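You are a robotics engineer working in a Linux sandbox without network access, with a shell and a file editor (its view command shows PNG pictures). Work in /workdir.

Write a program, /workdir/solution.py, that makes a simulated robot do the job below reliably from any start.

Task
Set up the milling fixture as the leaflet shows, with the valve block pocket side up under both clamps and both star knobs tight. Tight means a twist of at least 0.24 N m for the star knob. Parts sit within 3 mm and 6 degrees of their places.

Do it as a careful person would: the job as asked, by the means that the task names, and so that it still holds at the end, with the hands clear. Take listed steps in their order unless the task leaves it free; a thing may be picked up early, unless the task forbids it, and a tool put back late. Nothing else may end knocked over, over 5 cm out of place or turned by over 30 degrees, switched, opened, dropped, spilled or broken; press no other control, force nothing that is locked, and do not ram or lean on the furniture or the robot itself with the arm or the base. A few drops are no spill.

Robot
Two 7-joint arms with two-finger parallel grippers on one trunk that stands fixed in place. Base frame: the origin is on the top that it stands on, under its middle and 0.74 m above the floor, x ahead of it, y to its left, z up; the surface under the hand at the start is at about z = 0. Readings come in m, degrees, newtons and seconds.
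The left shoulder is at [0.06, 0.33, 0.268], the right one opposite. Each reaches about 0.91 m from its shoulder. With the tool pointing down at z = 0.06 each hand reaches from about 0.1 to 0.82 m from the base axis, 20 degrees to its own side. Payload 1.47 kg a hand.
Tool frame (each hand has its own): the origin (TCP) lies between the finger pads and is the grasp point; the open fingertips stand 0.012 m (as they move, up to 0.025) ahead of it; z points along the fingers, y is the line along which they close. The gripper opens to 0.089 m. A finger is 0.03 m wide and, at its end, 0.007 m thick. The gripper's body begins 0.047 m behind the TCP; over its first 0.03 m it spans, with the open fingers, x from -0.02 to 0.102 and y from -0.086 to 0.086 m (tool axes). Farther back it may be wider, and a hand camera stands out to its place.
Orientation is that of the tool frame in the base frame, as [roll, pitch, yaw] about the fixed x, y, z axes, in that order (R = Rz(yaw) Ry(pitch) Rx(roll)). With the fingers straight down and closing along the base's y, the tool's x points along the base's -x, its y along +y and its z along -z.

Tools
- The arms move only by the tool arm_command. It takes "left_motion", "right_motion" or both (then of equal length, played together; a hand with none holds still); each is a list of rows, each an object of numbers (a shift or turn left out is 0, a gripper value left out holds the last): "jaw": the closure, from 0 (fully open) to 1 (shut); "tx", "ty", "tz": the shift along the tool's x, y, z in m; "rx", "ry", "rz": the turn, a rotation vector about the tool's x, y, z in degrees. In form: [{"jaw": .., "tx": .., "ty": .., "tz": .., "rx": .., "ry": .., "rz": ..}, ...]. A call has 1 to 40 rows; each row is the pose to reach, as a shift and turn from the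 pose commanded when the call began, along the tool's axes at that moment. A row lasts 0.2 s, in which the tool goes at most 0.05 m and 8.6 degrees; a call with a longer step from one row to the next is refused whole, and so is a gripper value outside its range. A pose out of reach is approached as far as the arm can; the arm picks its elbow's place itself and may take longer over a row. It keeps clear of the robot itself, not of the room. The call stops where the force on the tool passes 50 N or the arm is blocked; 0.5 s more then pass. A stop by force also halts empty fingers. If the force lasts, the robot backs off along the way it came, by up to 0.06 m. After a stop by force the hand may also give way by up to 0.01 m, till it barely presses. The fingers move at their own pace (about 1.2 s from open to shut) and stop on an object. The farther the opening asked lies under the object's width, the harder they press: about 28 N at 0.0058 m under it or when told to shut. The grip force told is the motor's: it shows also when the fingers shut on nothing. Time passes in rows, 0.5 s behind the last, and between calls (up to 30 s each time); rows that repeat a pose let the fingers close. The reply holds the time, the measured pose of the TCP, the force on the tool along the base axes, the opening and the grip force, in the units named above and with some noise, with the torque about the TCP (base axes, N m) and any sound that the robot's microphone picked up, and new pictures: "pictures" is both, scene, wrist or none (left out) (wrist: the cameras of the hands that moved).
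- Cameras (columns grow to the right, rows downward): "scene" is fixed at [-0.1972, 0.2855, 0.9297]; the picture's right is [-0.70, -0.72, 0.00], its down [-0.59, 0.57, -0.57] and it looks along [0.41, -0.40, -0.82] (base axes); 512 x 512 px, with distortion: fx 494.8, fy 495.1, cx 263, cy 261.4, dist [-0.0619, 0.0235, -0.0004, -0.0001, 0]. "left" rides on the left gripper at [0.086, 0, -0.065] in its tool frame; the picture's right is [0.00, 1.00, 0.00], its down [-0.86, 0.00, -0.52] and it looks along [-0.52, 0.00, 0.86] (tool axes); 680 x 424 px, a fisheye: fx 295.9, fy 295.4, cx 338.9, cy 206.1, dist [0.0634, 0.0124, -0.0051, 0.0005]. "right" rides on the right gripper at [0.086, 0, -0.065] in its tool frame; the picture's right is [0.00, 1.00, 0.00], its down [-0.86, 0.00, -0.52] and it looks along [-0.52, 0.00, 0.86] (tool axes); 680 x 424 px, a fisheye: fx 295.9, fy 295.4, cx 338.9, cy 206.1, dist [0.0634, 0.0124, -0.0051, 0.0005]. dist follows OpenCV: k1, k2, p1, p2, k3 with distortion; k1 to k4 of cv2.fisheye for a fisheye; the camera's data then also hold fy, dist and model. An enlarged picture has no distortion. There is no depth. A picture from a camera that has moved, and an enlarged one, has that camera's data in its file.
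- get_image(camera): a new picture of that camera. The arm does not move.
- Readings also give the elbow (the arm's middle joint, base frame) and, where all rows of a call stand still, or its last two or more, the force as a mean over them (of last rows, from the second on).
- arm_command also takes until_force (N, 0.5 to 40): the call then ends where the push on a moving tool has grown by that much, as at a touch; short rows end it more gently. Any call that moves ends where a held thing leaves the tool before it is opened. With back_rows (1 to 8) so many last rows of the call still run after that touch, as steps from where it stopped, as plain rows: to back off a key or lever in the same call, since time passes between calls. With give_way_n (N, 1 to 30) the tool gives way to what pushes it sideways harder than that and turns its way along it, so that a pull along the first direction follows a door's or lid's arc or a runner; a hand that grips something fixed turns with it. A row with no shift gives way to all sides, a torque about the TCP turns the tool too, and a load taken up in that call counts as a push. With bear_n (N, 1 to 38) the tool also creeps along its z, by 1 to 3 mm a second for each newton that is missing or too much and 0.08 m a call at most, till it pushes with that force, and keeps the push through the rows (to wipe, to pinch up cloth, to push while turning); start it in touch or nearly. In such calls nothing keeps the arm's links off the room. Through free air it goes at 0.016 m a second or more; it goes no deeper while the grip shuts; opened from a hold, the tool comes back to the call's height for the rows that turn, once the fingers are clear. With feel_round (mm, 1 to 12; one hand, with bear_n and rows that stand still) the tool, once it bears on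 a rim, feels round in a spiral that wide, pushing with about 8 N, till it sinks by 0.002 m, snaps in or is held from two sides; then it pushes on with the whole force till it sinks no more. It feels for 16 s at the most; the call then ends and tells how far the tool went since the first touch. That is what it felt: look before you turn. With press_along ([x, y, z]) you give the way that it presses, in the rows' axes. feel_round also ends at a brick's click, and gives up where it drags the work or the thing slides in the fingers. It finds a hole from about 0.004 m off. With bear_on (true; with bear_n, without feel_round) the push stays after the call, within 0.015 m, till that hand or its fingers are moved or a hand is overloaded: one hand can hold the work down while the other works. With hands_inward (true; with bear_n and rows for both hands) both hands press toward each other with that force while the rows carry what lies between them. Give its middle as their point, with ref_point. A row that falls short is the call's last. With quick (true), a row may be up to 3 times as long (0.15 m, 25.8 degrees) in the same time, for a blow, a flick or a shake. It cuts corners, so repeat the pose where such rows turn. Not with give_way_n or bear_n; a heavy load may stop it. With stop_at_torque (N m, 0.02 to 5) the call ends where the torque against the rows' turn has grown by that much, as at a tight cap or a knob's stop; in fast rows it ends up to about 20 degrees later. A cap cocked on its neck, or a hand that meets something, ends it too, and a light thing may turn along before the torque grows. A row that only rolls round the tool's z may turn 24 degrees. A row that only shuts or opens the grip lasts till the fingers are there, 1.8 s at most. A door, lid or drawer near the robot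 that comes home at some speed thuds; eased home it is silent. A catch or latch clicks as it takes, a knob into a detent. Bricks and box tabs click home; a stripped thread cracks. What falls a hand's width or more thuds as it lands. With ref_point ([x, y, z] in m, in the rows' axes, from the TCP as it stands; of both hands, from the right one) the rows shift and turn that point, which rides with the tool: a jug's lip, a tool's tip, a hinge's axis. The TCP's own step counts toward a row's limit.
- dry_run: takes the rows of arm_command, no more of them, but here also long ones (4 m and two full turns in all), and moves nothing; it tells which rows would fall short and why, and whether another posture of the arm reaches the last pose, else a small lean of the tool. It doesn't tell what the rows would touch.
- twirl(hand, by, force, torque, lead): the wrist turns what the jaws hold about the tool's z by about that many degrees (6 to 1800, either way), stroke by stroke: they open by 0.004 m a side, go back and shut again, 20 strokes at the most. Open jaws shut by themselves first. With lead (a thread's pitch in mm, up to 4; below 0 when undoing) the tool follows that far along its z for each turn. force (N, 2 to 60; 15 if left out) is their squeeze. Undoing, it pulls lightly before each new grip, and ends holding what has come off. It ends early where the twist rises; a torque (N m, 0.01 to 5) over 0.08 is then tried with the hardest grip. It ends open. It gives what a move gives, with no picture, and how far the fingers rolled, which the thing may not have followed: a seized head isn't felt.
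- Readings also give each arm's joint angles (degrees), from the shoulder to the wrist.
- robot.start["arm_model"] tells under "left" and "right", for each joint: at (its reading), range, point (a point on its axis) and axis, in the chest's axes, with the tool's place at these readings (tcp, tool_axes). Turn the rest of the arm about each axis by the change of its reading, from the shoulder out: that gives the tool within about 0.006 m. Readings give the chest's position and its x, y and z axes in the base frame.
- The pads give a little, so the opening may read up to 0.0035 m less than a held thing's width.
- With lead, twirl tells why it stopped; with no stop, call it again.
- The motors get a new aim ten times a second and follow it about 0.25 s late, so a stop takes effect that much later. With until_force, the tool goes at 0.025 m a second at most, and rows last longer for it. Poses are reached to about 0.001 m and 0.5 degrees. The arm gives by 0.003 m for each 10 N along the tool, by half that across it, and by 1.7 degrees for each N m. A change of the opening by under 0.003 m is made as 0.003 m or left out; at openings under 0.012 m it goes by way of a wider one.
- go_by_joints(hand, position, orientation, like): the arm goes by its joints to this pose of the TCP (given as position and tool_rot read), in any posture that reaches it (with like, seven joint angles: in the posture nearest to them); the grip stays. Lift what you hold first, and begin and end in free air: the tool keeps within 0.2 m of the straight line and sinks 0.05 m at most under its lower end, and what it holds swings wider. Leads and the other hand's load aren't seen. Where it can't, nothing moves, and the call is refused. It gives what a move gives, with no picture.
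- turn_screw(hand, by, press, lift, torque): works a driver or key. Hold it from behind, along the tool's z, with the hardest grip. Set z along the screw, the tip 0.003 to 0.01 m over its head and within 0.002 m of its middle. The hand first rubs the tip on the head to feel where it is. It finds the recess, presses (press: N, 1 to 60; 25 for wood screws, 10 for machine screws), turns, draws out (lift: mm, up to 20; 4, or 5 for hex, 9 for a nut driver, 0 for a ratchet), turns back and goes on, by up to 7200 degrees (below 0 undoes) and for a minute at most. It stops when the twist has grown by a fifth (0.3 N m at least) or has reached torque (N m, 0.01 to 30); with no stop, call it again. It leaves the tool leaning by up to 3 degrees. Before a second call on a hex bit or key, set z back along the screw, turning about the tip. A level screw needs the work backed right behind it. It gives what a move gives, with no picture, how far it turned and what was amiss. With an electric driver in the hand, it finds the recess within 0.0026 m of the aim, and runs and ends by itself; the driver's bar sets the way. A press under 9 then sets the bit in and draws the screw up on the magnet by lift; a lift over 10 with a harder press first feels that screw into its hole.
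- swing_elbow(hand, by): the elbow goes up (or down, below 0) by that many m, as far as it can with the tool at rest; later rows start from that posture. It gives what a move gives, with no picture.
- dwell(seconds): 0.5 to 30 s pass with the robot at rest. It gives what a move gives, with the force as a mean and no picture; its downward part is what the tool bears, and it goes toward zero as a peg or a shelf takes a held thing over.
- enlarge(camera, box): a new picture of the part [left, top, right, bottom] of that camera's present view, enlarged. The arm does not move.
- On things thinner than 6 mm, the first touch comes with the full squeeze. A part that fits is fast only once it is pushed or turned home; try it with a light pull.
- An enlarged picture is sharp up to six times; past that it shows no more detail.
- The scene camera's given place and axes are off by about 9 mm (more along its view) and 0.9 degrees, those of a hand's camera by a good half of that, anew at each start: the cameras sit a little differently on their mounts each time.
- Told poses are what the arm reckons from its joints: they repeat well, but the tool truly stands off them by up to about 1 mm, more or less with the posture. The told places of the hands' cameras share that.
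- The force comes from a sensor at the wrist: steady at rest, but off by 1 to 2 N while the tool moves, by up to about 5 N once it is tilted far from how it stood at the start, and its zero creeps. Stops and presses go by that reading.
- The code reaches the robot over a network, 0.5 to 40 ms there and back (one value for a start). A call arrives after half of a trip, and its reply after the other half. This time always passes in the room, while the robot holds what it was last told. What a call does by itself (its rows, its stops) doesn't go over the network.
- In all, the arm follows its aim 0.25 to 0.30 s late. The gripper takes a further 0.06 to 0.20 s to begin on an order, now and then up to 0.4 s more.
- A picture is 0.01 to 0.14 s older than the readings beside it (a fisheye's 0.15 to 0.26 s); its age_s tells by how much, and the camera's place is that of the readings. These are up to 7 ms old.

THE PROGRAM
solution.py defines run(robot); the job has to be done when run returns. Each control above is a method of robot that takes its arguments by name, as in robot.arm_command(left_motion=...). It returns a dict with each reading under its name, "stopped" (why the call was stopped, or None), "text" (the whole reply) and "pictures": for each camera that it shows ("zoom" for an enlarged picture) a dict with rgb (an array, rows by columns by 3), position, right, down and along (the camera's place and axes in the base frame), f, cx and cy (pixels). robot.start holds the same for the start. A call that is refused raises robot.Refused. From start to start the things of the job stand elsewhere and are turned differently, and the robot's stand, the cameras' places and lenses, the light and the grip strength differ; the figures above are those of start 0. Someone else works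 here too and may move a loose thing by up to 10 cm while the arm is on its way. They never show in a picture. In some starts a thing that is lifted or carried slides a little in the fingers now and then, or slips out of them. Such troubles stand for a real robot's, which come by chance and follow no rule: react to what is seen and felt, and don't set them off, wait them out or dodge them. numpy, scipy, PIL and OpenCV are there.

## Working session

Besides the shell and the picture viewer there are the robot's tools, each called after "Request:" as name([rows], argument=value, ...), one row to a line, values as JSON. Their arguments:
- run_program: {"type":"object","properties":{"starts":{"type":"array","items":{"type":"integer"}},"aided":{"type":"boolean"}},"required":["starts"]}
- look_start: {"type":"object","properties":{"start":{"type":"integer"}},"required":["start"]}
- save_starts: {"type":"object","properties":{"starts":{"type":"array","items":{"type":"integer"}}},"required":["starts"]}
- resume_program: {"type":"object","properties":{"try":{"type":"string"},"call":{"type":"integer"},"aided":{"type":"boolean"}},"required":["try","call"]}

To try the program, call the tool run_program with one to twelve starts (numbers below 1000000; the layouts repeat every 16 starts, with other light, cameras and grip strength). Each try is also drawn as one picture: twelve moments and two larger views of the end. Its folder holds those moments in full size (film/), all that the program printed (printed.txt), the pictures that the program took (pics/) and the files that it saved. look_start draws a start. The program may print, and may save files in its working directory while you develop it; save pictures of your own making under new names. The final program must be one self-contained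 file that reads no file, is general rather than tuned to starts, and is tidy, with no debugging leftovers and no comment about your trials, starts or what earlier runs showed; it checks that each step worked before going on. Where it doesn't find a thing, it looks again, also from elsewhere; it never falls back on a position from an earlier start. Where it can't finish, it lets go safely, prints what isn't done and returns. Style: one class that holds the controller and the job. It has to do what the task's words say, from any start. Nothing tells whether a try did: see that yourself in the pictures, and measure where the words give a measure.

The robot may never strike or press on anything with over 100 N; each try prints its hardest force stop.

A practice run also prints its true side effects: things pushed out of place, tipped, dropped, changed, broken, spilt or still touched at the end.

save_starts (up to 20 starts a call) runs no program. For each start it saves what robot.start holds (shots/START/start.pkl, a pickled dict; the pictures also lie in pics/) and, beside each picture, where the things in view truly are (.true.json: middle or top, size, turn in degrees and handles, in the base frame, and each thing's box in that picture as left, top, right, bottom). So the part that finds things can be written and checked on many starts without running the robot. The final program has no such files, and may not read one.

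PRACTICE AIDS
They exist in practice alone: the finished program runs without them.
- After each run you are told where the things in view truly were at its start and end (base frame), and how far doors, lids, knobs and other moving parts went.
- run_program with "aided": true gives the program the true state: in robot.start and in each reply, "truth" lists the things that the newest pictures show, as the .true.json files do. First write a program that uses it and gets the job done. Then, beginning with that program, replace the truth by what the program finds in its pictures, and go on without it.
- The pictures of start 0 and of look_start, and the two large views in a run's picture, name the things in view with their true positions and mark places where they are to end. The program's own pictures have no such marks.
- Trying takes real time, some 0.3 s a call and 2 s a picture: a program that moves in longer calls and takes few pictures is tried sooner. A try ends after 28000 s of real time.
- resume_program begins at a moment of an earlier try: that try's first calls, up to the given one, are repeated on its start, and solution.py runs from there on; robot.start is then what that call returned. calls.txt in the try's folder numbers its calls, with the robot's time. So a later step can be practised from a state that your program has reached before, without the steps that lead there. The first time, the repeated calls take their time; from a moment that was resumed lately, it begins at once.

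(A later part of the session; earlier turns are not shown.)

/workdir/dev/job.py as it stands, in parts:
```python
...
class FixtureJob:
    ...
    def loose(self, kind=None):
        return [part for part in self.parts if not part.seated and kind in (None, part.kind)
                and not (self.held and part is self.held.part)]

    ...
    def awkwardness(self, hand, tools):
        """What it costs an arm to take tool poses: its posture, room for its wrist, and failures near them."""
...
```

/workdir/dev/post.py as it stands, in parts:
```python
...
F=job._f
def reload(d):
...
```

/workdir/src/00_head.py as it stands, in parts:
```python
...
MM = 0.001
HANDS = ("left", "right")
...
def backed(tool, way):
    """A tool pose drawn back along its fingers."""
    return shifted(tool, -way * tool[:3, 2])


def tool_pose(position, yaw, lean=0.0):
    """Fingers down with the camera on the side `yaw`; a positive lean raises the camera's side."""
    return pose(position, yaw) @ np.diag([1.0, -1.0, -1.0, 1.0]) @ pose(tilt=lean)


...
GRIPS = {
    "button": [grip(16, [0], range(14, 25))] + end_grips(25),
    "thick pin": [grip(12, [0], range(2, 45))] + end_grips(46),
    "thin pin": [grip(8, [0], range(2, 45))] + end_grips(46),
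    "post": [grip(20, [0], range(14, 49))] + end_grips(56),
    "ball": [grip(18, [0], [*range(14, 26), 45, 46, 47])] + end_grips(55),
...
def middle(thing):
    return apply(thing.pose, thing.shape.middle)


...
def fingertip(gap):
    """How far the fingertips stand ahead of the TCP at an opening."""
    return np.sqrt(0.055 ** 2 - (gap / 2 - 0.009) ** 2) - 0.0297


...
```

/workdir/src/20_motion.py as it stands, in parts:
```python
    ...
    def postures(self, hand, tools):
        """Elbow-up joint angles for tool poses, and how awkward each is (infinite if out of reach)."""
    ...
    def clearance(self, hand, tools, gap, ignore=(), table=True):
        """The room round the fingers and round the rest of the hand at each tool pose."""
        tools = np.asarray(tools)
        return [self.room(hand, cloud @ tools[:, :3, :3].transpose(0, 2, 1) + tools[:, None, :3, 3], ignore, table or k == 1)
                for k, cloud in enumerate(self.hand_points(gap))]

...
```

```bash
cd /workdir && cat src/45_survey.py src/42_parts.py && cat dev/t15.py dev/post.py dev/main.py build.sh L
```

```text
    # --------------------------------------------------------------------------------------- survey

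    def look_from(self, viewpoints, points=None):
        """A picture from the first of the viewpoints that a hand gets to, or None."""
        for viewpoint in viewpoints[:4]:
            if self.travel(viewpoint.hand, viewpoint.tool):
                return self.photograph(viewpoint.hand, points)
        return None

    @staticmethod
    def unlike(viewpoints, yaws):
        """Viewpoints in an order that puts those last which look from about the given sides."""
        return sorted(viewpoints, key=lambda v: v.cost + sum(1.8 * np.exp(-(wrap(yaw_and_lean(v.tool)[0] - yaw) / 65) ** 2)
                                                             for yaw in yaws))

    def overview(self, y, hands=HANDS):
        return self.look_from(self.viewpoints(np.array([0.31, y, 0]), 0.55, 0, hands, lowest=0.36))

    def calibrate_on_plate(self, hand):
        """Looks at the plate from different sides and distances until the hand's camera is calibrated."""
        views, yaws = [], []
        for k, (along, span, slant) in enumerate(CALIBRATION_VIEWS):
            target = apply(self.plate.pose, (along, 0, PLATE_TOP * MM))
            viewpoints = self.unlike(self.viewpoints(target, span, slant, [hand], lowest=0.15), yaws)
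            view = self.look_from(viewpoints, apply(self.plate.pose, self.plate.shape.hull))
            if view:
                views.append(view)
                yaws.append(yaw_and_lean(view.tool)[0])
            if k >= 4 and self.calibrate(hand, views):
                return

    def find_holder(self, views):
        """Finds the holder in the given overviews, or else in new ones."""
        middle_y = self.plate.pose[1, 3]
        for view in [*views, -0.3, 0.3, 0.0, -0.45, 0.45]:
            if isinstance(view, float):
                view = self.overview(np.clip(middle_y + view, -0.6, 0.6))
            frame = view and self.spot_holder(view)
            if frame is not None:
                self.holder = self.thing("holder", pose(frame[:3, 3] * (1, 1, 0), heading(frame[:3, 0])))
                return
        raise Unfinished("the parts holder was not found")

    def survey(self):
        """Finds the plate, the leaflet and the holder, and calibrates both cameras."""
        for hand in HANDS:
            self.move(hand, shifted(self.tool(hand), UP * max(0.0, 0.33 - self.tool(hand)[2, 3])))
        views = []
        for hand in HANDS * 2:
            side = np.sign(self.bases[hand][1])
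            for y in (0.1, -0.15, 0.35) if self.plate is None else ():
                views.append(self.overview(side * y, [hand]))
                frame = views[-1] and self.spot_plate(views[-1])
                if frame is not None:
                    self.plate = self.thing("plate", frame)
                    break
            if self.plate and hand not in self.calibrated:
                behind = self.plate.pose[:3, 3] * (1, 1, 0) + (0.16, 0, 0)
                self.leaflet = self.thing("leaflet", pose(behind, 0, -LEAFLET_SLOPE))
                views.append(self.overview(self.plate.pose[1, 3] + 0.1 * side, [hand]))
                self.calibrate_on_plate(hand)
        if len(self.calibrated) < 2:
            raise Unfinished("the base plate was not found")
        views = [Record(**{**vars(view), "cache": {}}) for view in views if view]
        score, frame = self.spot_leaflet(views)
        for y in (0.0, -0.2, 0.2):
            if score < 0.7:
                views += filter(None, [self.overview(self.plate.pose[1, 3] + y)])
                score, frame = self.spot_leaflet(views)
        self.leaflet.pose = frame
        self.find_holder(views[::-1])
        log('survey', self.plates, 'leaflet', score, frame[:3, 3], 'holder', self.holder.pose[:3, 3])  #dbg

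    def study(self, view, second=None):
        """Takes note of the parts that a view shows; `second` is an earlier view of the place looked at."""
        if self.match(view, self.holder, self.holder.pose).share > 0.55:
            frame = self.refine([view], self.holder, self.holder.pose, (3, 3, 0, 0, 0, 1), self.parts, 4 * MM)
            if self.match(view, self.holder, frame, self.parts).score > 0.55:
                self.holder.pose = frame
        marked = self.foreground(view)
        for part in self.loose():
            mask = self.silhouette(view, part, 1.5 * MM)
            if (self.match(view, part, part.pose, self.things()).share > 0.9 and self.bench_mask(view)[mask].all()
                    and (marked.red | marked.yellow | marked.grey)[mask].mean() < 0.01):
                log('  gone', part.kind, middle(part))  #dbg
                self.forget(part)
        for blob in self.blobs(view):
            aimed = second is not None and norm(blob.place - second.place) < 0.04
            part = None
            if blob.whole or aimed:
                part = self.identify(view, blob, [self.plate, self.holder] + self.parts, second.view if aimed else None)
            if part and aimed:
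                sure = part.match.score > 0.45 and part.merit > 0.85
            else:
                sure = part and part.match.score > 0.75 and (part.stowed or part.kind in ("knob", "button", "clamp", "block"))
            log('  blob', blob.place, round(blob.area), blob.whole, aimed, part and (part.kind, round(part.pose[2, 2], 1), middle(part), part.match.score, part.merit), sure)  #dbg
            if sure:
                self.parts.append(part)
            else:
                self.doubt(blob, aimed)

    def doubt(self, blob, looked):
        """Keeps a blob that is not understood for a closer look."""
        same = next((doubt for doubt in self.doubts if norm(doubt.place - blob.place) < 0.03), None)
        if same is None:
            blob.looks = []
            self.doubts.append(blob)
        elif blob.whole and (looked or not same.whole):
            vars(same).update(vars(blob))

    def inspect(self, doubt):
        """A close, slanting look at a doubtful blob, from a side not tried yet."""
        target = doubt.place * (1, 1, 0) + UP * 0.015
        viewpoints = self.unlike(self.viewpoints(target, 0.27, 24), doubt.looks)
        view = self.look_from(viewpoints, target + ring(0.06 + 0.04 * (doubt.area > 900 or not doubt.whole), 0))
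        doubt.looks.append(yaw_and_lean(view.tool)[0] if view else 0.0)
        if view:
            self.study(view, Record(**vars(doubt)))

    def loose(self, kind=None):
        return [part for part in self.parts if not part.seated and kind in (None, part.kind)
                and not (self.held and part is self.held.part)]

    def forget(self, part):
        self.parts = [other for other in self.parts if other is not part]

    def missing(self):
        kinds = [seat[0] for seat in SEATS]
        return {kind for kind in kinds if kinds.count(kind) > sum(part.kind == kind for part in self.parts)}

    def search(self, focus, spread, pictures=34):
        """Looks over the bench, first round a focus, until no part is missing."""
        grid = np.array([(x, y, 0.02) for x in np.arange(0.04, 0.63, 0.02) for y in np.arange(-0.8, 0.81, 0.02)])
        grid = grid[np.min([distance(thing.shape.solids, apply(inverse(thing.pose), grid))
                            for thing in self.body + [self.leaflet]], 0) > 0.01]
        prior = 0.02 + np.exp(-norm((grid - focus)[:, :2] / spread) ** 2 / 2)
        nearby = (norm(grid[::3, None] - grid) < 0.15) * prior
        unseen, here = np.ones(len(grid)), focus
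        self.doubts = []
        for _ in range(pictures):
            if not self.missing():
                return
            pending = [doubt for doubt in self.doubts if len(doubt.looks) < (1 if unseen @ prior > 0.05 * prior.sum() else 3)
                       and all(distance(part.shape.solids, apply(inverse(part.pose), doubt.place)) > 0.012 for part in self.parts)]
            close = [doubt for doubt in pending if doubt.whole or unseen[norm(grid - doubt.place).argmin()] < 0.3
                     or unseen @ prior < 0.15 * prior.sum()]
            if close:
                doubt = min(close, key=lambda doubt: norm(doubt.place - here) + len(doubt.looks))
                log('inspect', doubt.place)  #dbg
                self.inspect(doubt)
                continue
            here = grid[::3][np.argmax(nearby @ unseen * np.exp(-norm(grid[::3] - here)))] * (1, 1, 0)
            log('tile', here, unseen @ prior / prior.sum(), self.missing())  #dbg
            view = self.look_from(self.viewpoints(here, 0.44, lowest=0.2), here + ring(0.175, 0))
            unseen[norm(grid - here) < 0.12] *= 0.5
            if view:
                self.study(view)
                inner = cv2.erode(np.pad(self.unobstructed(view), 1), np.ones((61, 61), np.uint8))[1:-1, 1:-1]
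                unseen *= 1 - 0.97 * self.sample(inner * self.bench_mask(view), self.project(view, grid)[None])[0]

    # ---------------------------------------------------------------------------------- loose parts

    def bench_mask(self, view):
        """Where a picture shows the bench, the plate or the holder."""
        if "bench" not in view.cache:
            mask = self.blank(view)
            for thing in self.body + [self.leaflet]:
                self.paint(view, mask, thing.pose, thing.shape.corners)
            x, y, _ = self.on_level(view, np.dstack(np.indices(mask.shape)[::-1]), 0.02).transpose(2, 0, 1)
            mask[(x < 0) | (x > self.wall - 0.03) | (np.abs(y) > BENCH_HALF_WIDTH)] = 1
            view.cache["bench"] = (cv2.dilate(mask, np.ones((11, 11), np.uint8)) == 0) & (self.unobstructed(view) > 0)
        return view.cache["bench"]

    def silhouette(self, view, thing, margin=0.0, clouds=None):
        """The pixels that a thing covers, grown or shrunk by a margin in m."""
        mask = self.paint(view, self.blank(view), thing.pose, thing.shape.corners if clouds is None else clouds)
        margin *= self.scale(view, middle(thing))
        if margin < 0:
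            return cv2.distanceTransform(mask, cv2.DIST_L2, 3) > -margin
        return cv2.distanceTransform(1 - mask, cv2.DIST_L2, 3) <= margin

    def foreground(self, view):
        """The pixels whose colour marks a part: red, yellow, or greyer than the bench or the holder."""
        if "foreground" in view.cache:
            return view.cache["foreground"]
        colours = cv2.GaussianBlur(self.colours(view), (0, 0), 2)
        seen = self.bench_mask(view)
        bare = seen & ~self.silhouette(view, self.plate, 3 * MM) & ~self.silhouette(view, self.holder, 3 * MM)
        if bare.mean() > 0.1:
            self.bench_colours[view.hand] = np.median(colours[bare], 0)
        usual = self.bench_colours.get(view.hand, np.median(colours, (0, 1)))
        plain = (bare & (norm((colours - usual)[..., 1:]) < 0.15))[..., None]
        local = cv2.resize(np.dstack([(colours - usual) * plain, plain]).astype(np.float32), (64, 64), interpolation=cv2.INTER_AREA)
        local = cv2.resize(cv2.GaussianBlur(local, (0, 0), 5), plain.shape[1::-1])
        light, warm, green = (colours - usual - local[..., :3] / (local[..., 3:] + 0.01)).transpose(2, 0, 1)
        grey = bare & (warm < -0.065)
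        top = seen & self.silhouette(view, self.holder, -3 * MM, self.holder.shape.corners[:1])
        if top.any():
            grey |= top & (warm > np.median(warm[top]) + 0.3) & (light > np.median(light[top]) - 0.1)
        marks = [apply(pose(mark[:3]), ring(mark[3] + 3 * MM, 0)) for mark in PLATE_MARKS]
        top = seen & self.silhouette(view, self.plate, -4 * MM, [self.plate.shape.corners[0] * (1, 1, 0) + UP * PLATE_TOP * MM])
        top &= ~self.silhouette(view, self.plate, 2.5 * MM, self.plate.shape.corners[1:] + marks)
        grey |= top & (cv2.dilate(self.edge_map(view, 0).strength, np.ones((5, 5), np.uint8)) > 3)
        red, yellow = seen & (warm > 0.25) & (green < -0.35), seen & (green > 0.17)
        view.cache["foreground"] = Record(red=red, yellow=yellow, grey=grey & ~red & ~yellow, light=light)
        return view.cache["foreground"]

    def placings(self, view, part, pixel):
        """Groups of poses in which a part seen at a pixel may rest: on the bench, the plate or the holder."""
        heights = [0.0]
        for thing, top in ((self.plate, PLATE_TOP * MM), (self.holder, HOLDER_TOP * MM)):
            place = apply(inverse(thing.pose), self.on_level(view, pixel, top + 0.01))
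            outside = np.max(np.abs(place[:2]) - thing.shape.hull[:, :2].max(0))
            heights = heights * int(outside > -0.03) + [top] * int(outside < 0.01)
        for tilt in RESTS[part.kind]:
            period = 180 if "pin" in part.kind and tilt else 360 if tilt % 180 else PERIODS.get(part.kind, 1)
            for height in heights:
                level = apply(resting(part.kind, (0, 0, height), 0, tilt), part.shape.hull)[:, 2].max()
                place = np.r_[self.on_level(view, pixel, level)[:2], height]
                yield [resting(part.kind, place, yaw, tilt) for yaw in range(0, period, 12)]

    def pinpoint(self, views, thing, frame, others, span=5 * MM):
        """A part's pose on its support, from a rough one."""
        pivot = pose(apply(frame, thing.shape.middle))
        turns = np.arange(-9, 10, 3) if thing.kind in PERIODS or abs(frame[2, 2]) < 0.9 else (0,)
        frames = [pivot @ pose(yaw=turn) @ inverse(pivot) @ frame for turn in turns]
        step = max(span / 12, 1.3 / self.scale(views[0], pivot[:3, 3]))
        found = self.sweep(views[0], thing, frames, np.eye(3)[:2], span, others, step)
        return self.refine(views, thing, found[0][1], (2, 2, 0.2, 0, 0, 3 * (len(turns) > 1)), others, 1.5 * MM) if found else frame

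    def identify(self, view, blob, others, second=None):
        """The part that best accounts for a blob, if need be with a second view of it; None if none does."""
        guesses, spot = [], blob.pixel[::-1]
        for kind in blob.kinds:
            part = self.thing(kind, None)
            for frames in self.placings(view, part, blob.pixel):
                found = self.sweep(view, part, frames, np.eye(3)[:2], max(0.014, 0.8 * part.shape.reach), others)
                guesses += [(score, self.thing(kind, frame)) for score, frame in found[:2 if len(frames) > 9 else 1]]
            for x, y in {"washer": HOLDER_PEGS, "thin pin": HOLDER_HOLES}.get(kind, ()):
                height = PEG_TOP if kind == "washer" else HOLDER_FLOOR
                guesses.append((1.0, self.thing(kind, self.holder.pose @ pose(np.array([x, y, height]) * MM))))
        guesses = [guess for guess in guesses if guess[0] > 0.2 and self.silhouette(view, guess[1], 5 * MM)[spot]]
        guesses = [guess for guess in guesses if not any(kind == guess[1].kind and norm(place - middle(guess[1])) < 0.008
                                                         for kind, place in self.phantoms)]
        parts = []
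        for score, part in sorted(guesses, key=lambda guess: -guess[0])[:12]:
            part.stowed = score == 1.0
            part.pose = self.pinpoint([view], part, part.pose, others)
            part.match = self.match(view, part, part.pose, others)
            if part.match.share < 0.35 or not part.stowed and max(overlap(part, other) for other in others) > 3.5 * MM:
                continue
            part.cover = self.silhouette(view, part, 1.5 * MM)[blob.mask].mean()
            part.merit = part.match.score + 0.4 * part.cover + 0.04 * np.log(part.match.length + 1) + 0.05 * part.stowed
            if second:
                backing = self.match(second, part, self.pinpoint([second], part, part.pose, others, 3 * MM), others)
                part.merit += 0.7 * min(1, 2 * backing.share) * (backing.score - 0.5)
            parts.append(part)
            log('      guess', part.kind, round(part.pose[2, 2], 1), middle(part), part.match, part.cover, part.merit)  #dbg
        return max(parts, key=lambda part: part.merit, default=None)

    def blobs(self, view):
        """The marked patches of a view that no known part accounts for, one by one, with the kinds they may be."""
        marked = self.foreground(view)
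        rest = marked.red | marked.yellow | marked.grey
        inner = cv2.distanceTransform(np.pad(self.unobstructed(view), 1).astype(np.uint8), cv2.DIST_L2, 3)[1:-1, 1:-1]
        scale = self.scale(view, self.on_level(view, np.array(rest.shape[::-1]) / 2, 0.02)) * MM
        explained = []
        for _ in range(16):
            for part in self.parts:
                if not any(part is other for other in explained) and not (self.held and part is self.held.part):
                    rest &= ~self.silhouette(view, part, 4 * MM)
                    explained.append(part)
            _, peak, _, pixel = cv2.minMaxLoc(cv2.GaussianBlur(rest.astype(np.float32), (0, 0), 3 * scale) * rest)
            if peak < 0.25:
                return
            colour = next(mask for mask in (marked.red, marked.yellow, marked.grey) if mask[pixel[::-1]])
            labels = cv2.connectedComponents((rest & colour).astype(np.uint8))[1]
            mask = labels == labels[pixel[::-1]]
            depth = cv2.distanceTransform(mask.astype(np.uint8), cv2.DIST_L2, 3)
            core = np.argwhere(depth > 0.8 * depth.max())[:, ::-1]
            pixel = tuple(map(int, core[norm(core - core.mean(0)).argmin()]))
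            area, dark = mask.sum() / scale ** 2, np.median(marked.light[mask]) < -0.15
            kinds = (["knob"] if colour is marked.red else ["button"] if colour is marked.yellow else
                     ["thick pin", "thin pin", "post", "ball", "washer"] * int(area < 2500)
                     + ["clamp"] * int(area > 400 and dark) + ["block"] * int(area > 900))
            count = len(self.parts)
            yield Record(view=view, pixel=pixel, mask=mask, kinds=kinds, area=area, whole=inner[mask].min() > 3,
                         place=self.on_level(view, pixel, 0.025))
            if len(self.parts) == count or not self.silhouette(view, self.parts[-1], 4 * MM)[pixel[::-1]]:
                rest &= ~mask

from post import *
import sys
J,V=reload(sys.argv[1]); k=int(sys.argv[2]); J.failures=[]; J.phantoms=[]
seat=seats()[k]
part=J.loose(seat.kind)[0]; print(F(part.pose))
for name,goal in [('seat',J.seat_goal(seat))]+[(r,J.bench_goal(part,seat,r)) for r in RESTS[part.kind]]:
    t=time.time(); pl=J.plan(part,goal,30)
    print(name,f'{time.time()-t:.1f}s',pl and (pl.hand,round(pl.cost,1),pl.width,F(pl.tool),F(pl.place.tool),F(pl.in_hand)))
print([(p.kind,middle(p).round(3)) for p in J.parts if norm(middle(p)-middle(part))<0.15], F(J.holder.pose), F(J.plate.pose))
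from viz import *
import job
F=job._f
def reload(d):
    V,state=pickle.load(open(f'/workdir/runs/{d}/job.pkl','rb'))
    J=FixtureJob.__new__(FixtureJob); vars(J).update(state)
    for t in J.body+J.guards+list(J.parked_arms.values())+[J.plate,J.holder,J.leaflet]+J.parts+([J.held.part] if J.held else []):
        if t is not None: t.shape=SHAPES.get(t.kind)
    J.hand_clouds={}
    for v in V:
        v.lens['rgb']=cv2.imdecode(v.lens['rgb'],1)
        for p in v.parts+([v.held.part] if v.held else []): p.shape=SHAPES[p.kind]
    return J,V
def seats(): return [Record(kind=kind, pose=pose(np.array(place) * MM, yaw), depth=depth * MM) for kind, place, yaw, depth in SEATS]
def desc(pl):
    return None if pl is None else f"{pl.hand} c={pl.cost:.2f} w={pl.width*1000:.0f} pick {F(pl.pick.tool)} {pl.pick.cost:.1f} o={pl.pick.opening*1000:.0f} place {F(pl.place.tool)} {pl.place.cost:.1f}"


def run(robot):
    LOG.append(1)
    class Spy:
        Refused = robot.Refused; start = robot.start
        def __getattr__(self, name):
            def call(**k):
                r = getattr(robot, name)(**k)
                t = r.get('text', '')
                for line in t.split('\n'):
                    if any(w in line.lower() for w in ('sound', 'heard', 'thud', 'crack', 'click')): log('    SOUND', r.get('clock'), name, line)
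                return r
            return call
    J = FixtureJob(Spy())
    views = []
    shoot = J.photograph
    def keep(*a, **k):
        v = shoot(*a, **k)
        w = Record(**{**vars(v), 'cache': {}})
        w.lens = {**v.lens, 'rgb': cv2.imencode('.png', v.lens['rgb'])[1]}
        if w.held: w.held = Record(**{**vars(w.held), 'part': Record(**{**vars(w.held.part), 'shape': None})})
        w.parts = [Record(**{**vars(p), 'shape': None}) for p in J.parts]
        w.holder = J.holder and J.holder.pose
        w.clock = J.state['clock']
        log('      [view', len(views), ']')
        views.append(w); return v
    J.photograph = keep
    if 'tamper' in globals(): tamper(J)
    t = time.process_time()
    try:
        J.run()
    except Exception:
        log(traceback.format_exc()); print(traceback.format_exc())
    text = open('log.txt').read()
    print('seated', sum(p.seated for p in J.parts), 'views', len(views), 'cpu', round(time.process_time() - t),
          {w: text.count(w) for w in ('SLIPPED', 'RELAY', 'NOT THERE', 'NOT OUT', 'NO ROUTE', 'REFUSED', 'STOP J', 'SOUND', ' feel [') if w in text})
    del J.photograph
    for k in [k for k, v in vars(J).items() if callable(v)]: delattr(J, k)
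    J.robot = None; J.doubts = []
    pickle.dump((views, vars(J)), open('job.pkl', 'wb'))
#!/bin/bash
# build.sh final -> clean solution.py ; build.sh devfile -> with logging
cd /workdir
cat src/[0-8]*.py dev/dbg.py > dev/job.py
if [ "$1" = final ]; then cat src/[0-9]*.py | grep -v '#dbg' > solution.py; else cat dev/job.py "${@:-dev/main.py}" > solution.py; fi
python3 -m py_compile solution.py
#!/bin/bash
# L run_start [from-pattern] : handling part of a log
grep -v 'guess\|\[view\|\[snap\|^found\|  blob\|^tile\|^inspect' runs/$1/log.txt | sed -n "/${2:-.}/,\$p" | sed 's/stopped in row/row/; s/ hand): the force on the tool change[^(]*/) /' | cut -c1-${W:-230}
```

```bash
cd /workdir/dev && python3 t15.py 022_start1 2; python3 t15.py 022_start7 2; ls ../runs/022_start1 ../runs/022_start7 | head -80; ls ../shots | head -30
```

```text
<[ 155.5 -342.3   -0. ] yaw -0.0 z [-0.  0.  1.]>
seat 0.9s None
0 1.5s None
90 1.2s ('right', np.float64(9.8), 0.016, '<[ 175.3 -345.8   33.7] yaw -10.0 lean -35.0>', '<[ 476.3 -480.9   28.1] yaw 80.0 lean 55.0>', '<[ 2.9  0.  39.2] yaw 0.0 lean -35.0>')
180 0.0s None
[('button', array([ 0.155, -0.342,  0.012])), ('thin pin', array([ 0.276, -0.333,  0.029])), ('thick pin', array([ 0.214, -0.221,  0.023])), ('post', array([ 0.191, -0.477,  0.028]))] <[ 276.4 -359.5    0. ] yaw -87.9 z [-0.  0.  1.]> <[280.3 -50.8  -0. ] yaw 90.1 z [ 0. -0.  1.]>
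<[ 168.9 -325.8   25. ] yaw 180.0 lean -0.0>
seat 0.0s None
0 0.0s None
90 0.1s None
180 1.6s None
[('clamp', array([ 0.146, -0.243,  0.006])), ('button', array([ 0.169, -0.326,  0.013])), ('post', array([ 0.134, -0.469,  0.028]))] <[ 319.8 -521.2    0. ] yaw -80.6 z [0. 0. 1.]> <[ 277.9 -250.4   -0.2] yaw 90.1 z [0.002 0.001 1.   ]>
../runs/022_start1:
calls.txt
film
film.png
job.pkl
log.txt
pics
printed.txt
s000_hover.jpg
s001_hold.jpg
s002_seat.jpg
s003_seat.jpg
s004_hover.jpg
s005_hold.jpg
s006_seat.jpg
s007_seat.jpg
solution.py

../runs/022_start7:
calls.txt
film
film.png
job.pkl
log.txt
pics
printed.txt
s000_hover.jpg
s001_hold.jpg
s002_seat.jpg
s003_seat.jpg
s004_hover.jpg
s005_hold.jpg
s006_seat.jpg
s007_seat.jpg
solution.py
0
1
10
11
12
13
14
15
2
3
4
5
6
7
8
9
```

View /workdir/runs/022_start1/film.png

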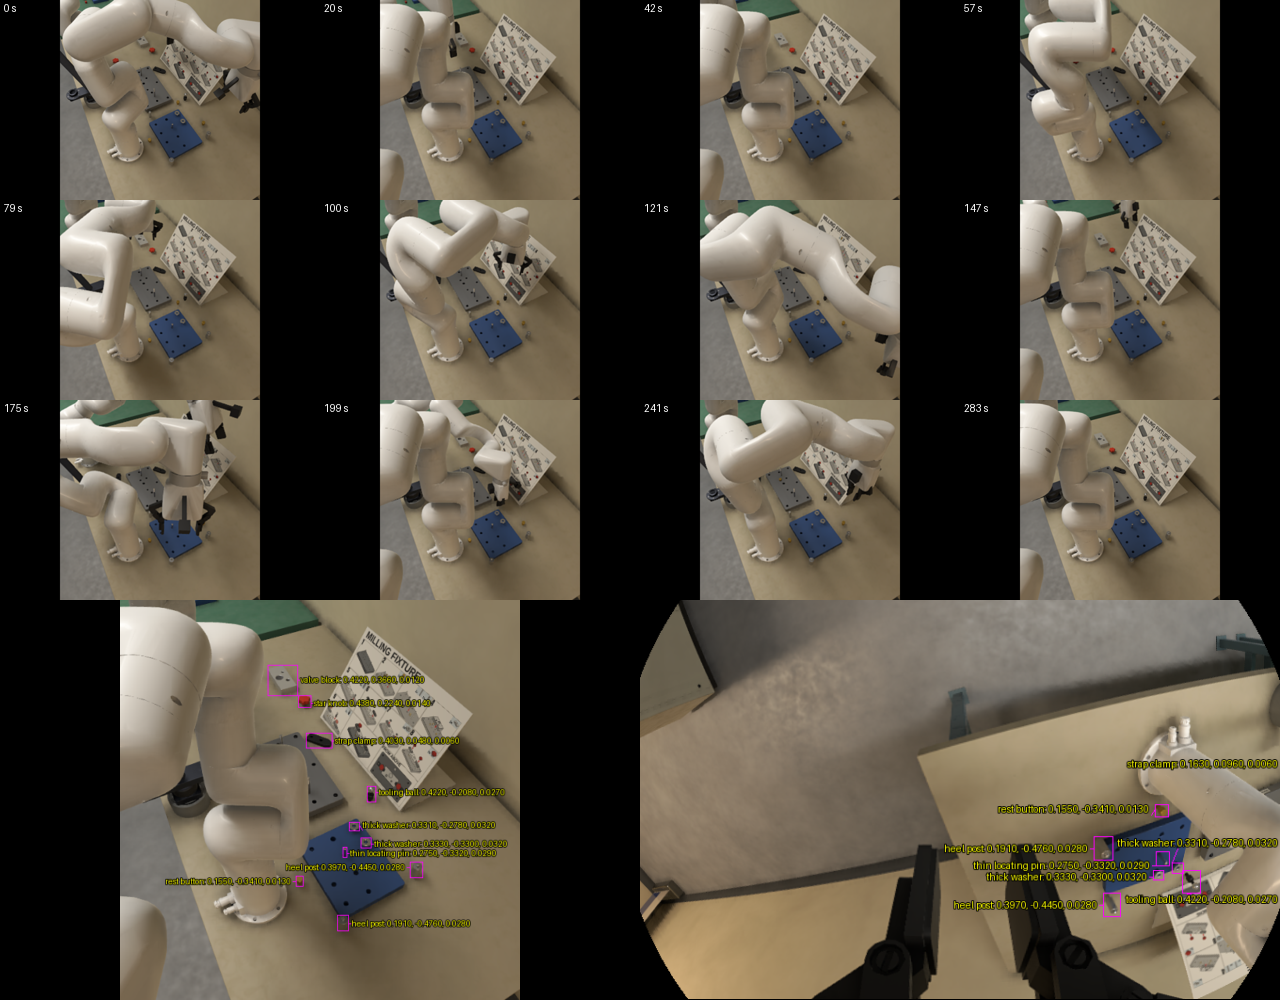

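View /workdir/runs/022_start7/film.png

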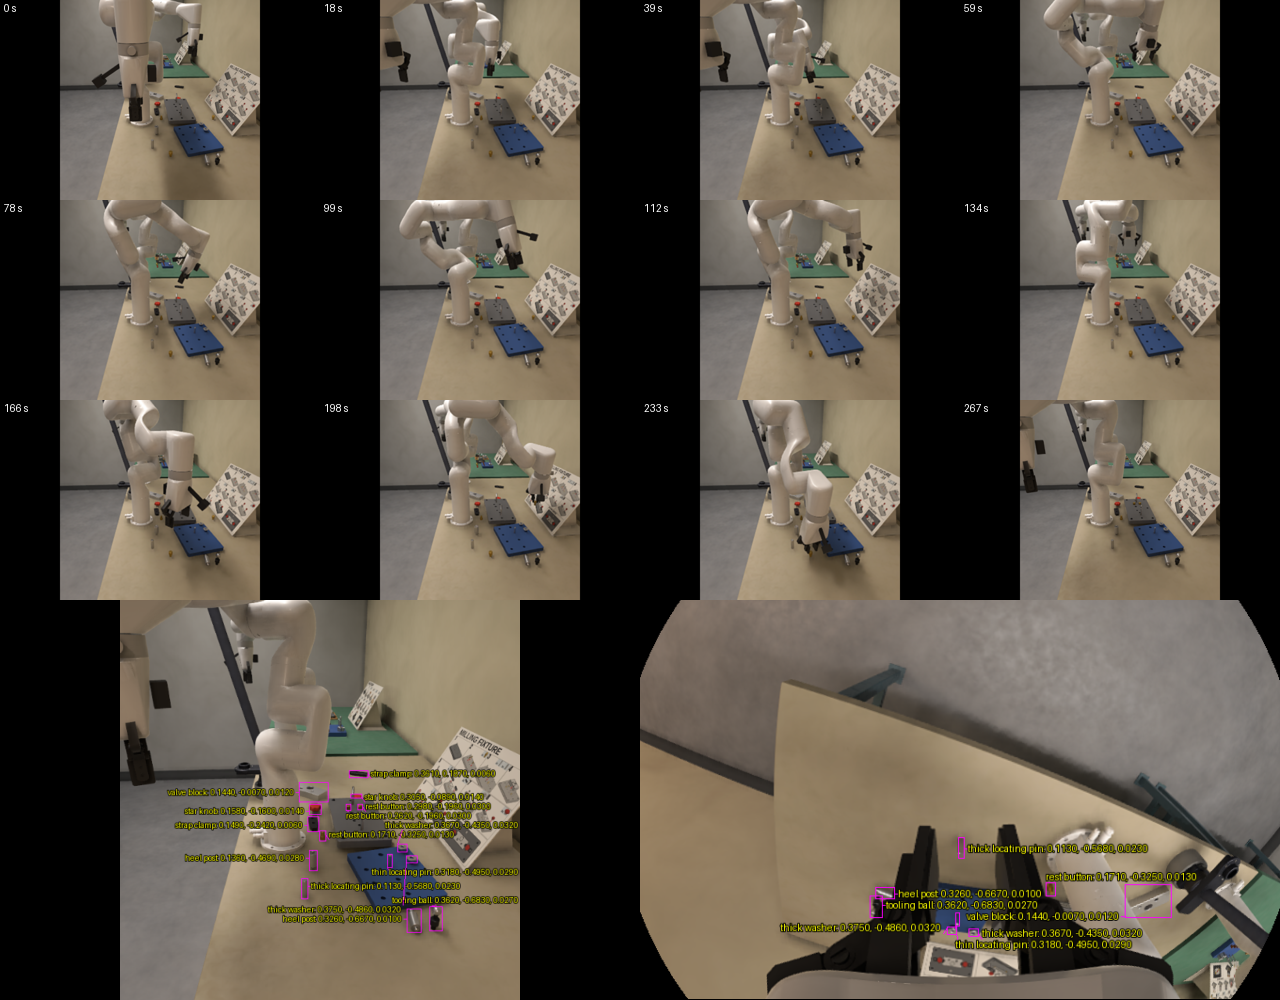

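```bash
cd /workdir/dev && cat > t16.py <<'E'
from post import *
import sys
J,V=reload(sys.argv[1]); kind=sys.argv[2]; J.failures=[]; J.phantoms=[]
part=J.loose(kind)[int(sys.argv[4]) if len(sys.argv)>4 else 0]; print(F(part.pose))
z=float(sys.argv[3])*MM
w=GRIPS[kind][0].width
for hand in HANDS:
    print(hand,'   '+' '.join(f'{l:>13d}' for l in range(-70,71,15)))
    for yaw in range(-180,180,15):
        tools=np.array([backed(tool_pose(np.r_[middle(part)[:2],z],yaw,l),fingertip(w)-0.006) for l in range(-70,71,15)])
        c=J.postures(hand,tools)[1]; a=J.awkwardness(hand,tools)
        f,b=J.clearance(hand,tools,w+0.006,[part])
        if np.isinf(c).all(): continue
        print(f'{yaw:5d}   '+' '.join((f'{ci:3.1f}{"*" if np.isinf(ai) else " "}{fi*1000:4.0f}{bi*1000:4.0f} ' if np.isfinite(ci) else '      -      ') for ci,ai,fi,bi in zip(c,a,f,b)))
E
python3 t16.py 022_start1 button 20; python3 t16.py 022_start7 button 20
```

```text
<[ 155.5 -342.3   -0. ] yaw -0.0 z [-0.  0.  1.]>
left              -70           -55           -40           -25           -10             5            20            35            50            65
 -180   1.0* -16 -53  0.3* -12 -21  0.2* -14 -47  0.2* -14 -56  0.2* -10 -63  0.2*  -3 -48  0.2*  -1 -41  1.7*   0 -15        -             -      
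 -165         -             -             -       0.2* -17 -65  0.1* -15 -63  0.2*  -8 -48  0.2*  -4 -41  0.3   -2 -18  0.3   -2   3  0.9*  -1  -7 
 -150         -             -             -             -       0.1* -19 -66  0.1* -12 -32  0.2*  -8 -29  0.3   -5 -16  0.3   -4   5  0.4   -4  -7 
 -135         -             -             -             -       0.1* -20 -51  0.1* -15 -39  0.2* -12 -18  0.3   -9  -9  0.4   -7   5  1.1   -5  -7 
 -120         -             -             -             -       0.9* -17 -39  0.1* -15 -38  0.2* -13 -27  0.6  -11 -18  0.9   -9  -5  2.9*  -7  -2 
 -105         -             -             -             -       3.2* -12 -38  0.0* -12 -37  0.5* -12 -36  2.1  -12 -31  3.4  -11 -20        -      
  -90         -             -             -             -             -       0.0* -13 -37  0.8* -13 -39        -             -             -      
  -75         -             -             -             -             -       0.0* -17 -39  0.8* -17 -39        -             -             -      
  -60         -             -             -             -             -       0.0* -18 -51  0.5* -19 -51  2.3* -17 -43  3.8* -19 -39        -      
  -45         -             -             -             -       1.0* -10 -18  0.1* -16 -66  0.2* -18 -64  0.7* -16 -56  1.0* -18 -48  3.1* -18 -37 
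  -30         -             -             -             -       0.2*  -6 -19  0.1* -11 -58  0.2* -17 -69  0.3* -15 -57  0.4* -14 -49  1.2* -18 -43 
  -15         -             -             -             -       0.1*  -1 -16  0.1*  -7 -55  0.2* -15 -51  0.3* -13 -64  0.3* -13 -56  0.5* -13 -50 
    0         -             -             -       0.2*   0 -16  0.1*  -2 -16  0.2*  -7 -55  0.2* -15 -51  0.3* -13 -64  0.3* -14 -56  0.7* -14 -50 
   15   1.6*  -2 -53  0.3   -1 -21  0.2   -2  -6  0.2*  -4 -13  0.2*  -6 -19  0.2* -13 -58  0.2* -17 -69  1.1* -16 -57        -             -      
   30   0.3*  -4 -53  0.2   -4 -21  0.2   -6  -6  0.2*  -8  -2  0.2* -11 -20  0.2* -17 -66  1.6* -19 -64        -             -             -      
   45   0.8   -5 -53  0.4   -7 -21  0.2   -8  -0  0.2* -10 -15  0.2* -13 -24  0.3* -18 -51        -             -             -             -      
   60   2.2*  -7 -53  1.2   -9 -21  0.5  -10 -12  0.4* -12 -23  0.4* -14 -35  0.8* -16 -39        -             -             -             -      
   75         -             -       2.3  -12 -28  1.3* -12 -37  1.4* -12 -37  2.1* -12 -37        -             -             -             -      
   90         -             -             -       4.1* -13 -39        -             -             -             -             -             -      
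  105         -             -             -       4.5* -17 -39        -             -             -             -             -             -      
  120         -             -       2.5* -18 -43  1.4* -17 -51  1.5* -20 -51  2.2* -15 -39        -             -             -             -      
  135   2.4* -16 -53  1.3* -17 -21  0.6* -18 -53  0.5* -17 -64  0.4* -18 -66  0.9* -11 -32        -             -             -             -      
  150   0.9* -16 -53  0.4* -16 -21  0.2* -14 -52  0.2* -16 -65  0.2* -14 -63  0.3*  -7 -48        -             -             -             -      
  165   0.3* -16 -53  0.2* -12 -21  0.2* -13 -47  0.2* -14 -56  0.2*  -9 -63  0.2*  -3 -48  2.2*  -0 -41        -             -             -      
right              -70           -55           -40           -25           -10             5            20            35            50            65
 -165   4.4  -16 -53        -             -             -             -             -             -             -             -             -      
 -150   2.4  -16 -53        -             -             -             -             -             -             -             -             -      
 -135   1.1  -16 -53        -             -             -             -             -             -             -             -             -      
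 -120   0.5  -16 -53  2.6  -17 -21        -             -             -             -             -             -             -             -      
 -105   0.1  -12 -53  1.6  -12 -21        -             -             -             -             -             -             -             -      
  -90   0.0*  -9 -53  0.8  -10 -21        -             -             -             -             -             -             -             -      
  -75   0.0*  -7 -53  0.4   -8 -21  2.4  -10  -9        -             -             -             -             -             -             -      
  -60   0.0*  -5 -53  0.1   -6 -21  1.7   -7  -6        -             -             -             -             -             -             -      
  -45   0.0   -3 -53  0.0   -4 -21  1.2   -5  -6        -             -             -             -             -             -             -      
  -30   0.0   -2 -53  0.0   -1 -21  1.0   -2  -6        -             -             -             -             -             -             -      
  -15   0.0   -2 -53  0.0    1 -21  0.8    1  -6        -             -             -             -             -             -             -      
    0   0.0*  -0 -53  0.0    1 -21  0.8    1  -6        -             -             -             -             -             -             -      
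   15   0.0*  -2 -53  0.0   -1 -21  1.0   -2  -6        -             -             -             -             -             -             -      
   30   0.0*  -4 -53  0.0   -4 -21  1.2   -6  -6        -             -             -             -             -             -             -      
   45   0.0   -5 -53  0.1   -7 -21  1.7   -8  -0        -             -             -             -             -             -             -      
   60   0.0*  -7 -53  0.4   -9 -21  2.4  -10 -12        -             -             -             -             -             -             -      
   75   0.0*  -9 -53  0.8  -10 -21        -             -             -             -             -             -             -             -      
   90   0.1  -12 -53  1.6  -13 -21        -             -             -             -             -             -             -             -      
  105   0.5  -16 -53  2.6  -17 -21        -             -             -             -             -             -             -             -      
  120   1.0  -16 -53        -             -             -             -             -             -             -             -             -      
  135   1.9  -16 -53        -             -             -             -             -             -             -             -             -      
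  150   3.4  -16 -53        -             -             -             -             -             -             -             -             -      
  165   5.8* -16 -53        -             -             -             -             -             -             -             -             -      
<[ 168.9 -325.8   25. ] yaw 180.0 lean -0.0>
left              -70           -55           -40           -25           -10             5            20            35            50            65
 -180   0.5*  -5 -53  0.2*  -5 -21  0.2*  -6 -56  0.2*  -4 -56  0.2*   4 -63  0.2*  10 -48  0.2*   9 -34  0.4    7  -2        -             -      
 -165         -             -       0.3*  -7 -54  0.2*  -6 -60  0.1*   1 -63  0.2*   8 -48  0.2*   9 -35  0.3    3  -4  0.3*  -3   0  0.6   -8 -13 
 -150         -             -             -       0.6* -11 -72  0.1*  -4 -63  0.1*   2 -37  0.2*   4 -30  0.3    1  -5  0.3   -3   0  0.5   -9 -13 
 -135         -             -             -             -       0.1*  -7 -53  0.1*  -1 -23  0.2*   1 -13  0.3    1  -1  0.4   -3   0  1.1*  -9 -13 
 -120         -             -             -             -       0.1*  -7 -36  0.1*  -3 -27  0.2*  -2 -18  0.6   -1  -1  1.0   -2   0  2.8*  -5 -13 
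 -105         -             -             -             -       0.1*  -3 -38  0.0*  -2 -33  0.6*  -2 -22  2.1   -1 -14  3.3   -1   0        -      
  -90         -             -             -             -       0.2*   0 -37  0.0*   0 -36  1.0*   0 -35        -             -             -      
  -75         -             -             -             -       0.2*  -1 -33  0.0*  -2 -37  1.0*  -2 -39        -             -             -      
  -60         -             -             -             -       0.1*  -3 -21  0.0*  -5 -33  0.7*  -7 -38  2.6*  -9 -39  4.5   -8 -38        -      
  -45         -             -             -             -       0.1*  -1 -17  0.1*  -5 -48  0.3* -11 -48  0.9* -11 -42  1.3* -10 -39  3.5* -11 -37 
  -30         -             -             -             -       0.1*   1  -6  0.1*  -3 -56  0.2* -10 -68  0.3* -11 -58  0.4* -10 -52  1.4* -11 -37 
  -15         -             -             -       2.0*   7  -2  0.1*   7  -6  0.1*   2 -46  0.2*  -6 -67  0.3*  -9 -72  0.3*  -8 -56  0.6*  -7 -47 
    0         -             -       1.2*   5 -15  0.1*   8  -1  0.1*  11  -3  0.2*   6 -42  0.2*  -1 -57  0.3*  -7 -72  0.3*  -5 -56  0.5*  -5 -50 
   15   0.8*  -8 -53  0.2*  -3 -21  0.2    2 -15  0.2*   7   5  0.2*   9  -6  0.2*   4 -44  0.2*  -4 -59  0.3*  -9 -72  2.8*  -6 -56        -      
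   30   0.2* -10 -53  0.2   -6 -21  0.2   -1 -15  0.2*   4  10  0.2*   3  -7  0.2*  -1 -54  0.2*  -9 -70        -             -             -      
   45   0.7*  -9 -53  0.3   -5 -21  0.2   -1 -15  0.2*   1   5  0.2*  -1 -13  0.3*  -5 -52        -             -             -             -      
   60   2.1*  -5 -53  1.2   -3 -21  0.5   -1 -15  0.4*  -1  -8  0.3*  -2 -21  0.8*  -5 -35        -             -             -             -      
   75         -       3.4   -0 -21  2.2   -1  -6  1.3*  -1 -19  1.2*  -2 -30  2.0*  -3 -37        -             -             -             -      
   90         -             -             -       3.8*   0 -32        -             -             -             -             -             -      
  105         -             -             -       5.2*  -2 -39        -             -             -             -             -             -      
  120         -             -       3.0*  -8 -39  1.7*  -8 -39  1.6*  -6 -37  2.4*  -3 -26        -             -             -             -      
  135   2.6* -11 -53  1.5* -11 -21  0.8* -10 -39  0.6* -12 -48  0.5*  -7 -48  1.0*  -2 -24        -             -             -             -      
  150   1.0* -11 -53  0.5* -10 -21  0.2* -10 -52  0.2* -12 -66  0.2*  -5 -63  0.3*   1 -29        -             -             -             -      
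  165   0.3*  -9 -53  0.2*  -7 -21  0.2*  -9 -52  0.2*  -8 -68  0.2*  -1 -63  0.2*   6 -48  0.3*   7 -35        -             -             -      
right              -70           -55           -40           -25           -10             5            20            35            50            65
 -150   3.1  -10 -53        -             -             -             -             -             -             -             -             -      
 -135   1.7  -12 -53        -             -             -             -             -             -             -             -             -      
 -120   0.9* -10 -53        -             -             -             -             -             -       5.5   -1  -1        -             -      
 -105   0.3*  -4 -53  2.1   -4 -21        -             -             -             -             -             -             -             -      
  -90   0.1*   0 -53  1.1    0 -21        -             -             -             -             -             -             -             -      
  -75   0.0    1 -53  0.5   -0 -21  2.5   -1 -13        -             -             -             -             -             -             -      
  -60   0.0   -5 -53  0.2   -3 -21  1.7   -1  -6        -             -             -             -             -             -             -      
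  -45   0.0   -9 -53  0.0   -5 -21  1.1   -1  -6        -             -             -             -             -             -             -      
  -30   0.0* -10 -53  0.0   -6 -21  0.8   -1 -12        -             -             -             -             -             -             -      
  -15   0.0*  -8 -53  0.0*  -3 -21  0.6    2 -15        -             -             -             -             -             -             -      
    0   0.0*  -3 -53  0.0*  -2 -21  0.5    5 -15  3.0    8  -1        -             -             -             -             -             -      
   15   0.0*  -8 -53  0.0*  -3 -21  0.5    2 -15        -             -             -             -             -             -             -      
   30   0.0* -10 -53  0.0   -6 -21  0.7   -1 -15        -             -             -             -             -             -             -      
   45   0.0*  -9 -53  0.0   -5 -21  1.0   -1 -15        -             -             -             -             -             -             -      
   60   0.0*  -5 -53  0.1   -3 -21  1.5   -1 -15        -             -             -             -             -             -             -      
   75   0.0*   1 -53  0.4   -0 -21  2.3   -1  -6        -             -             -             -             -             -             -      
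   90   0.0*   0 -53  0.9    0 -21        -             -             -             -             -             -             -             -      
  105   0.2*  -2 -53  1.7   -2 -21        -             -             -             -             -             -             -             -      
  120   0.7   -8 -53  3.0   -8 -21        -             -             -             -             -       5.6   -1  -6        -             -      
  135   1.4  -11 -53        -             -             -             -             -             -             -             -             -      
  150   2.7  -11 -53        -             -             -             -             -             -             -             -             -      
```

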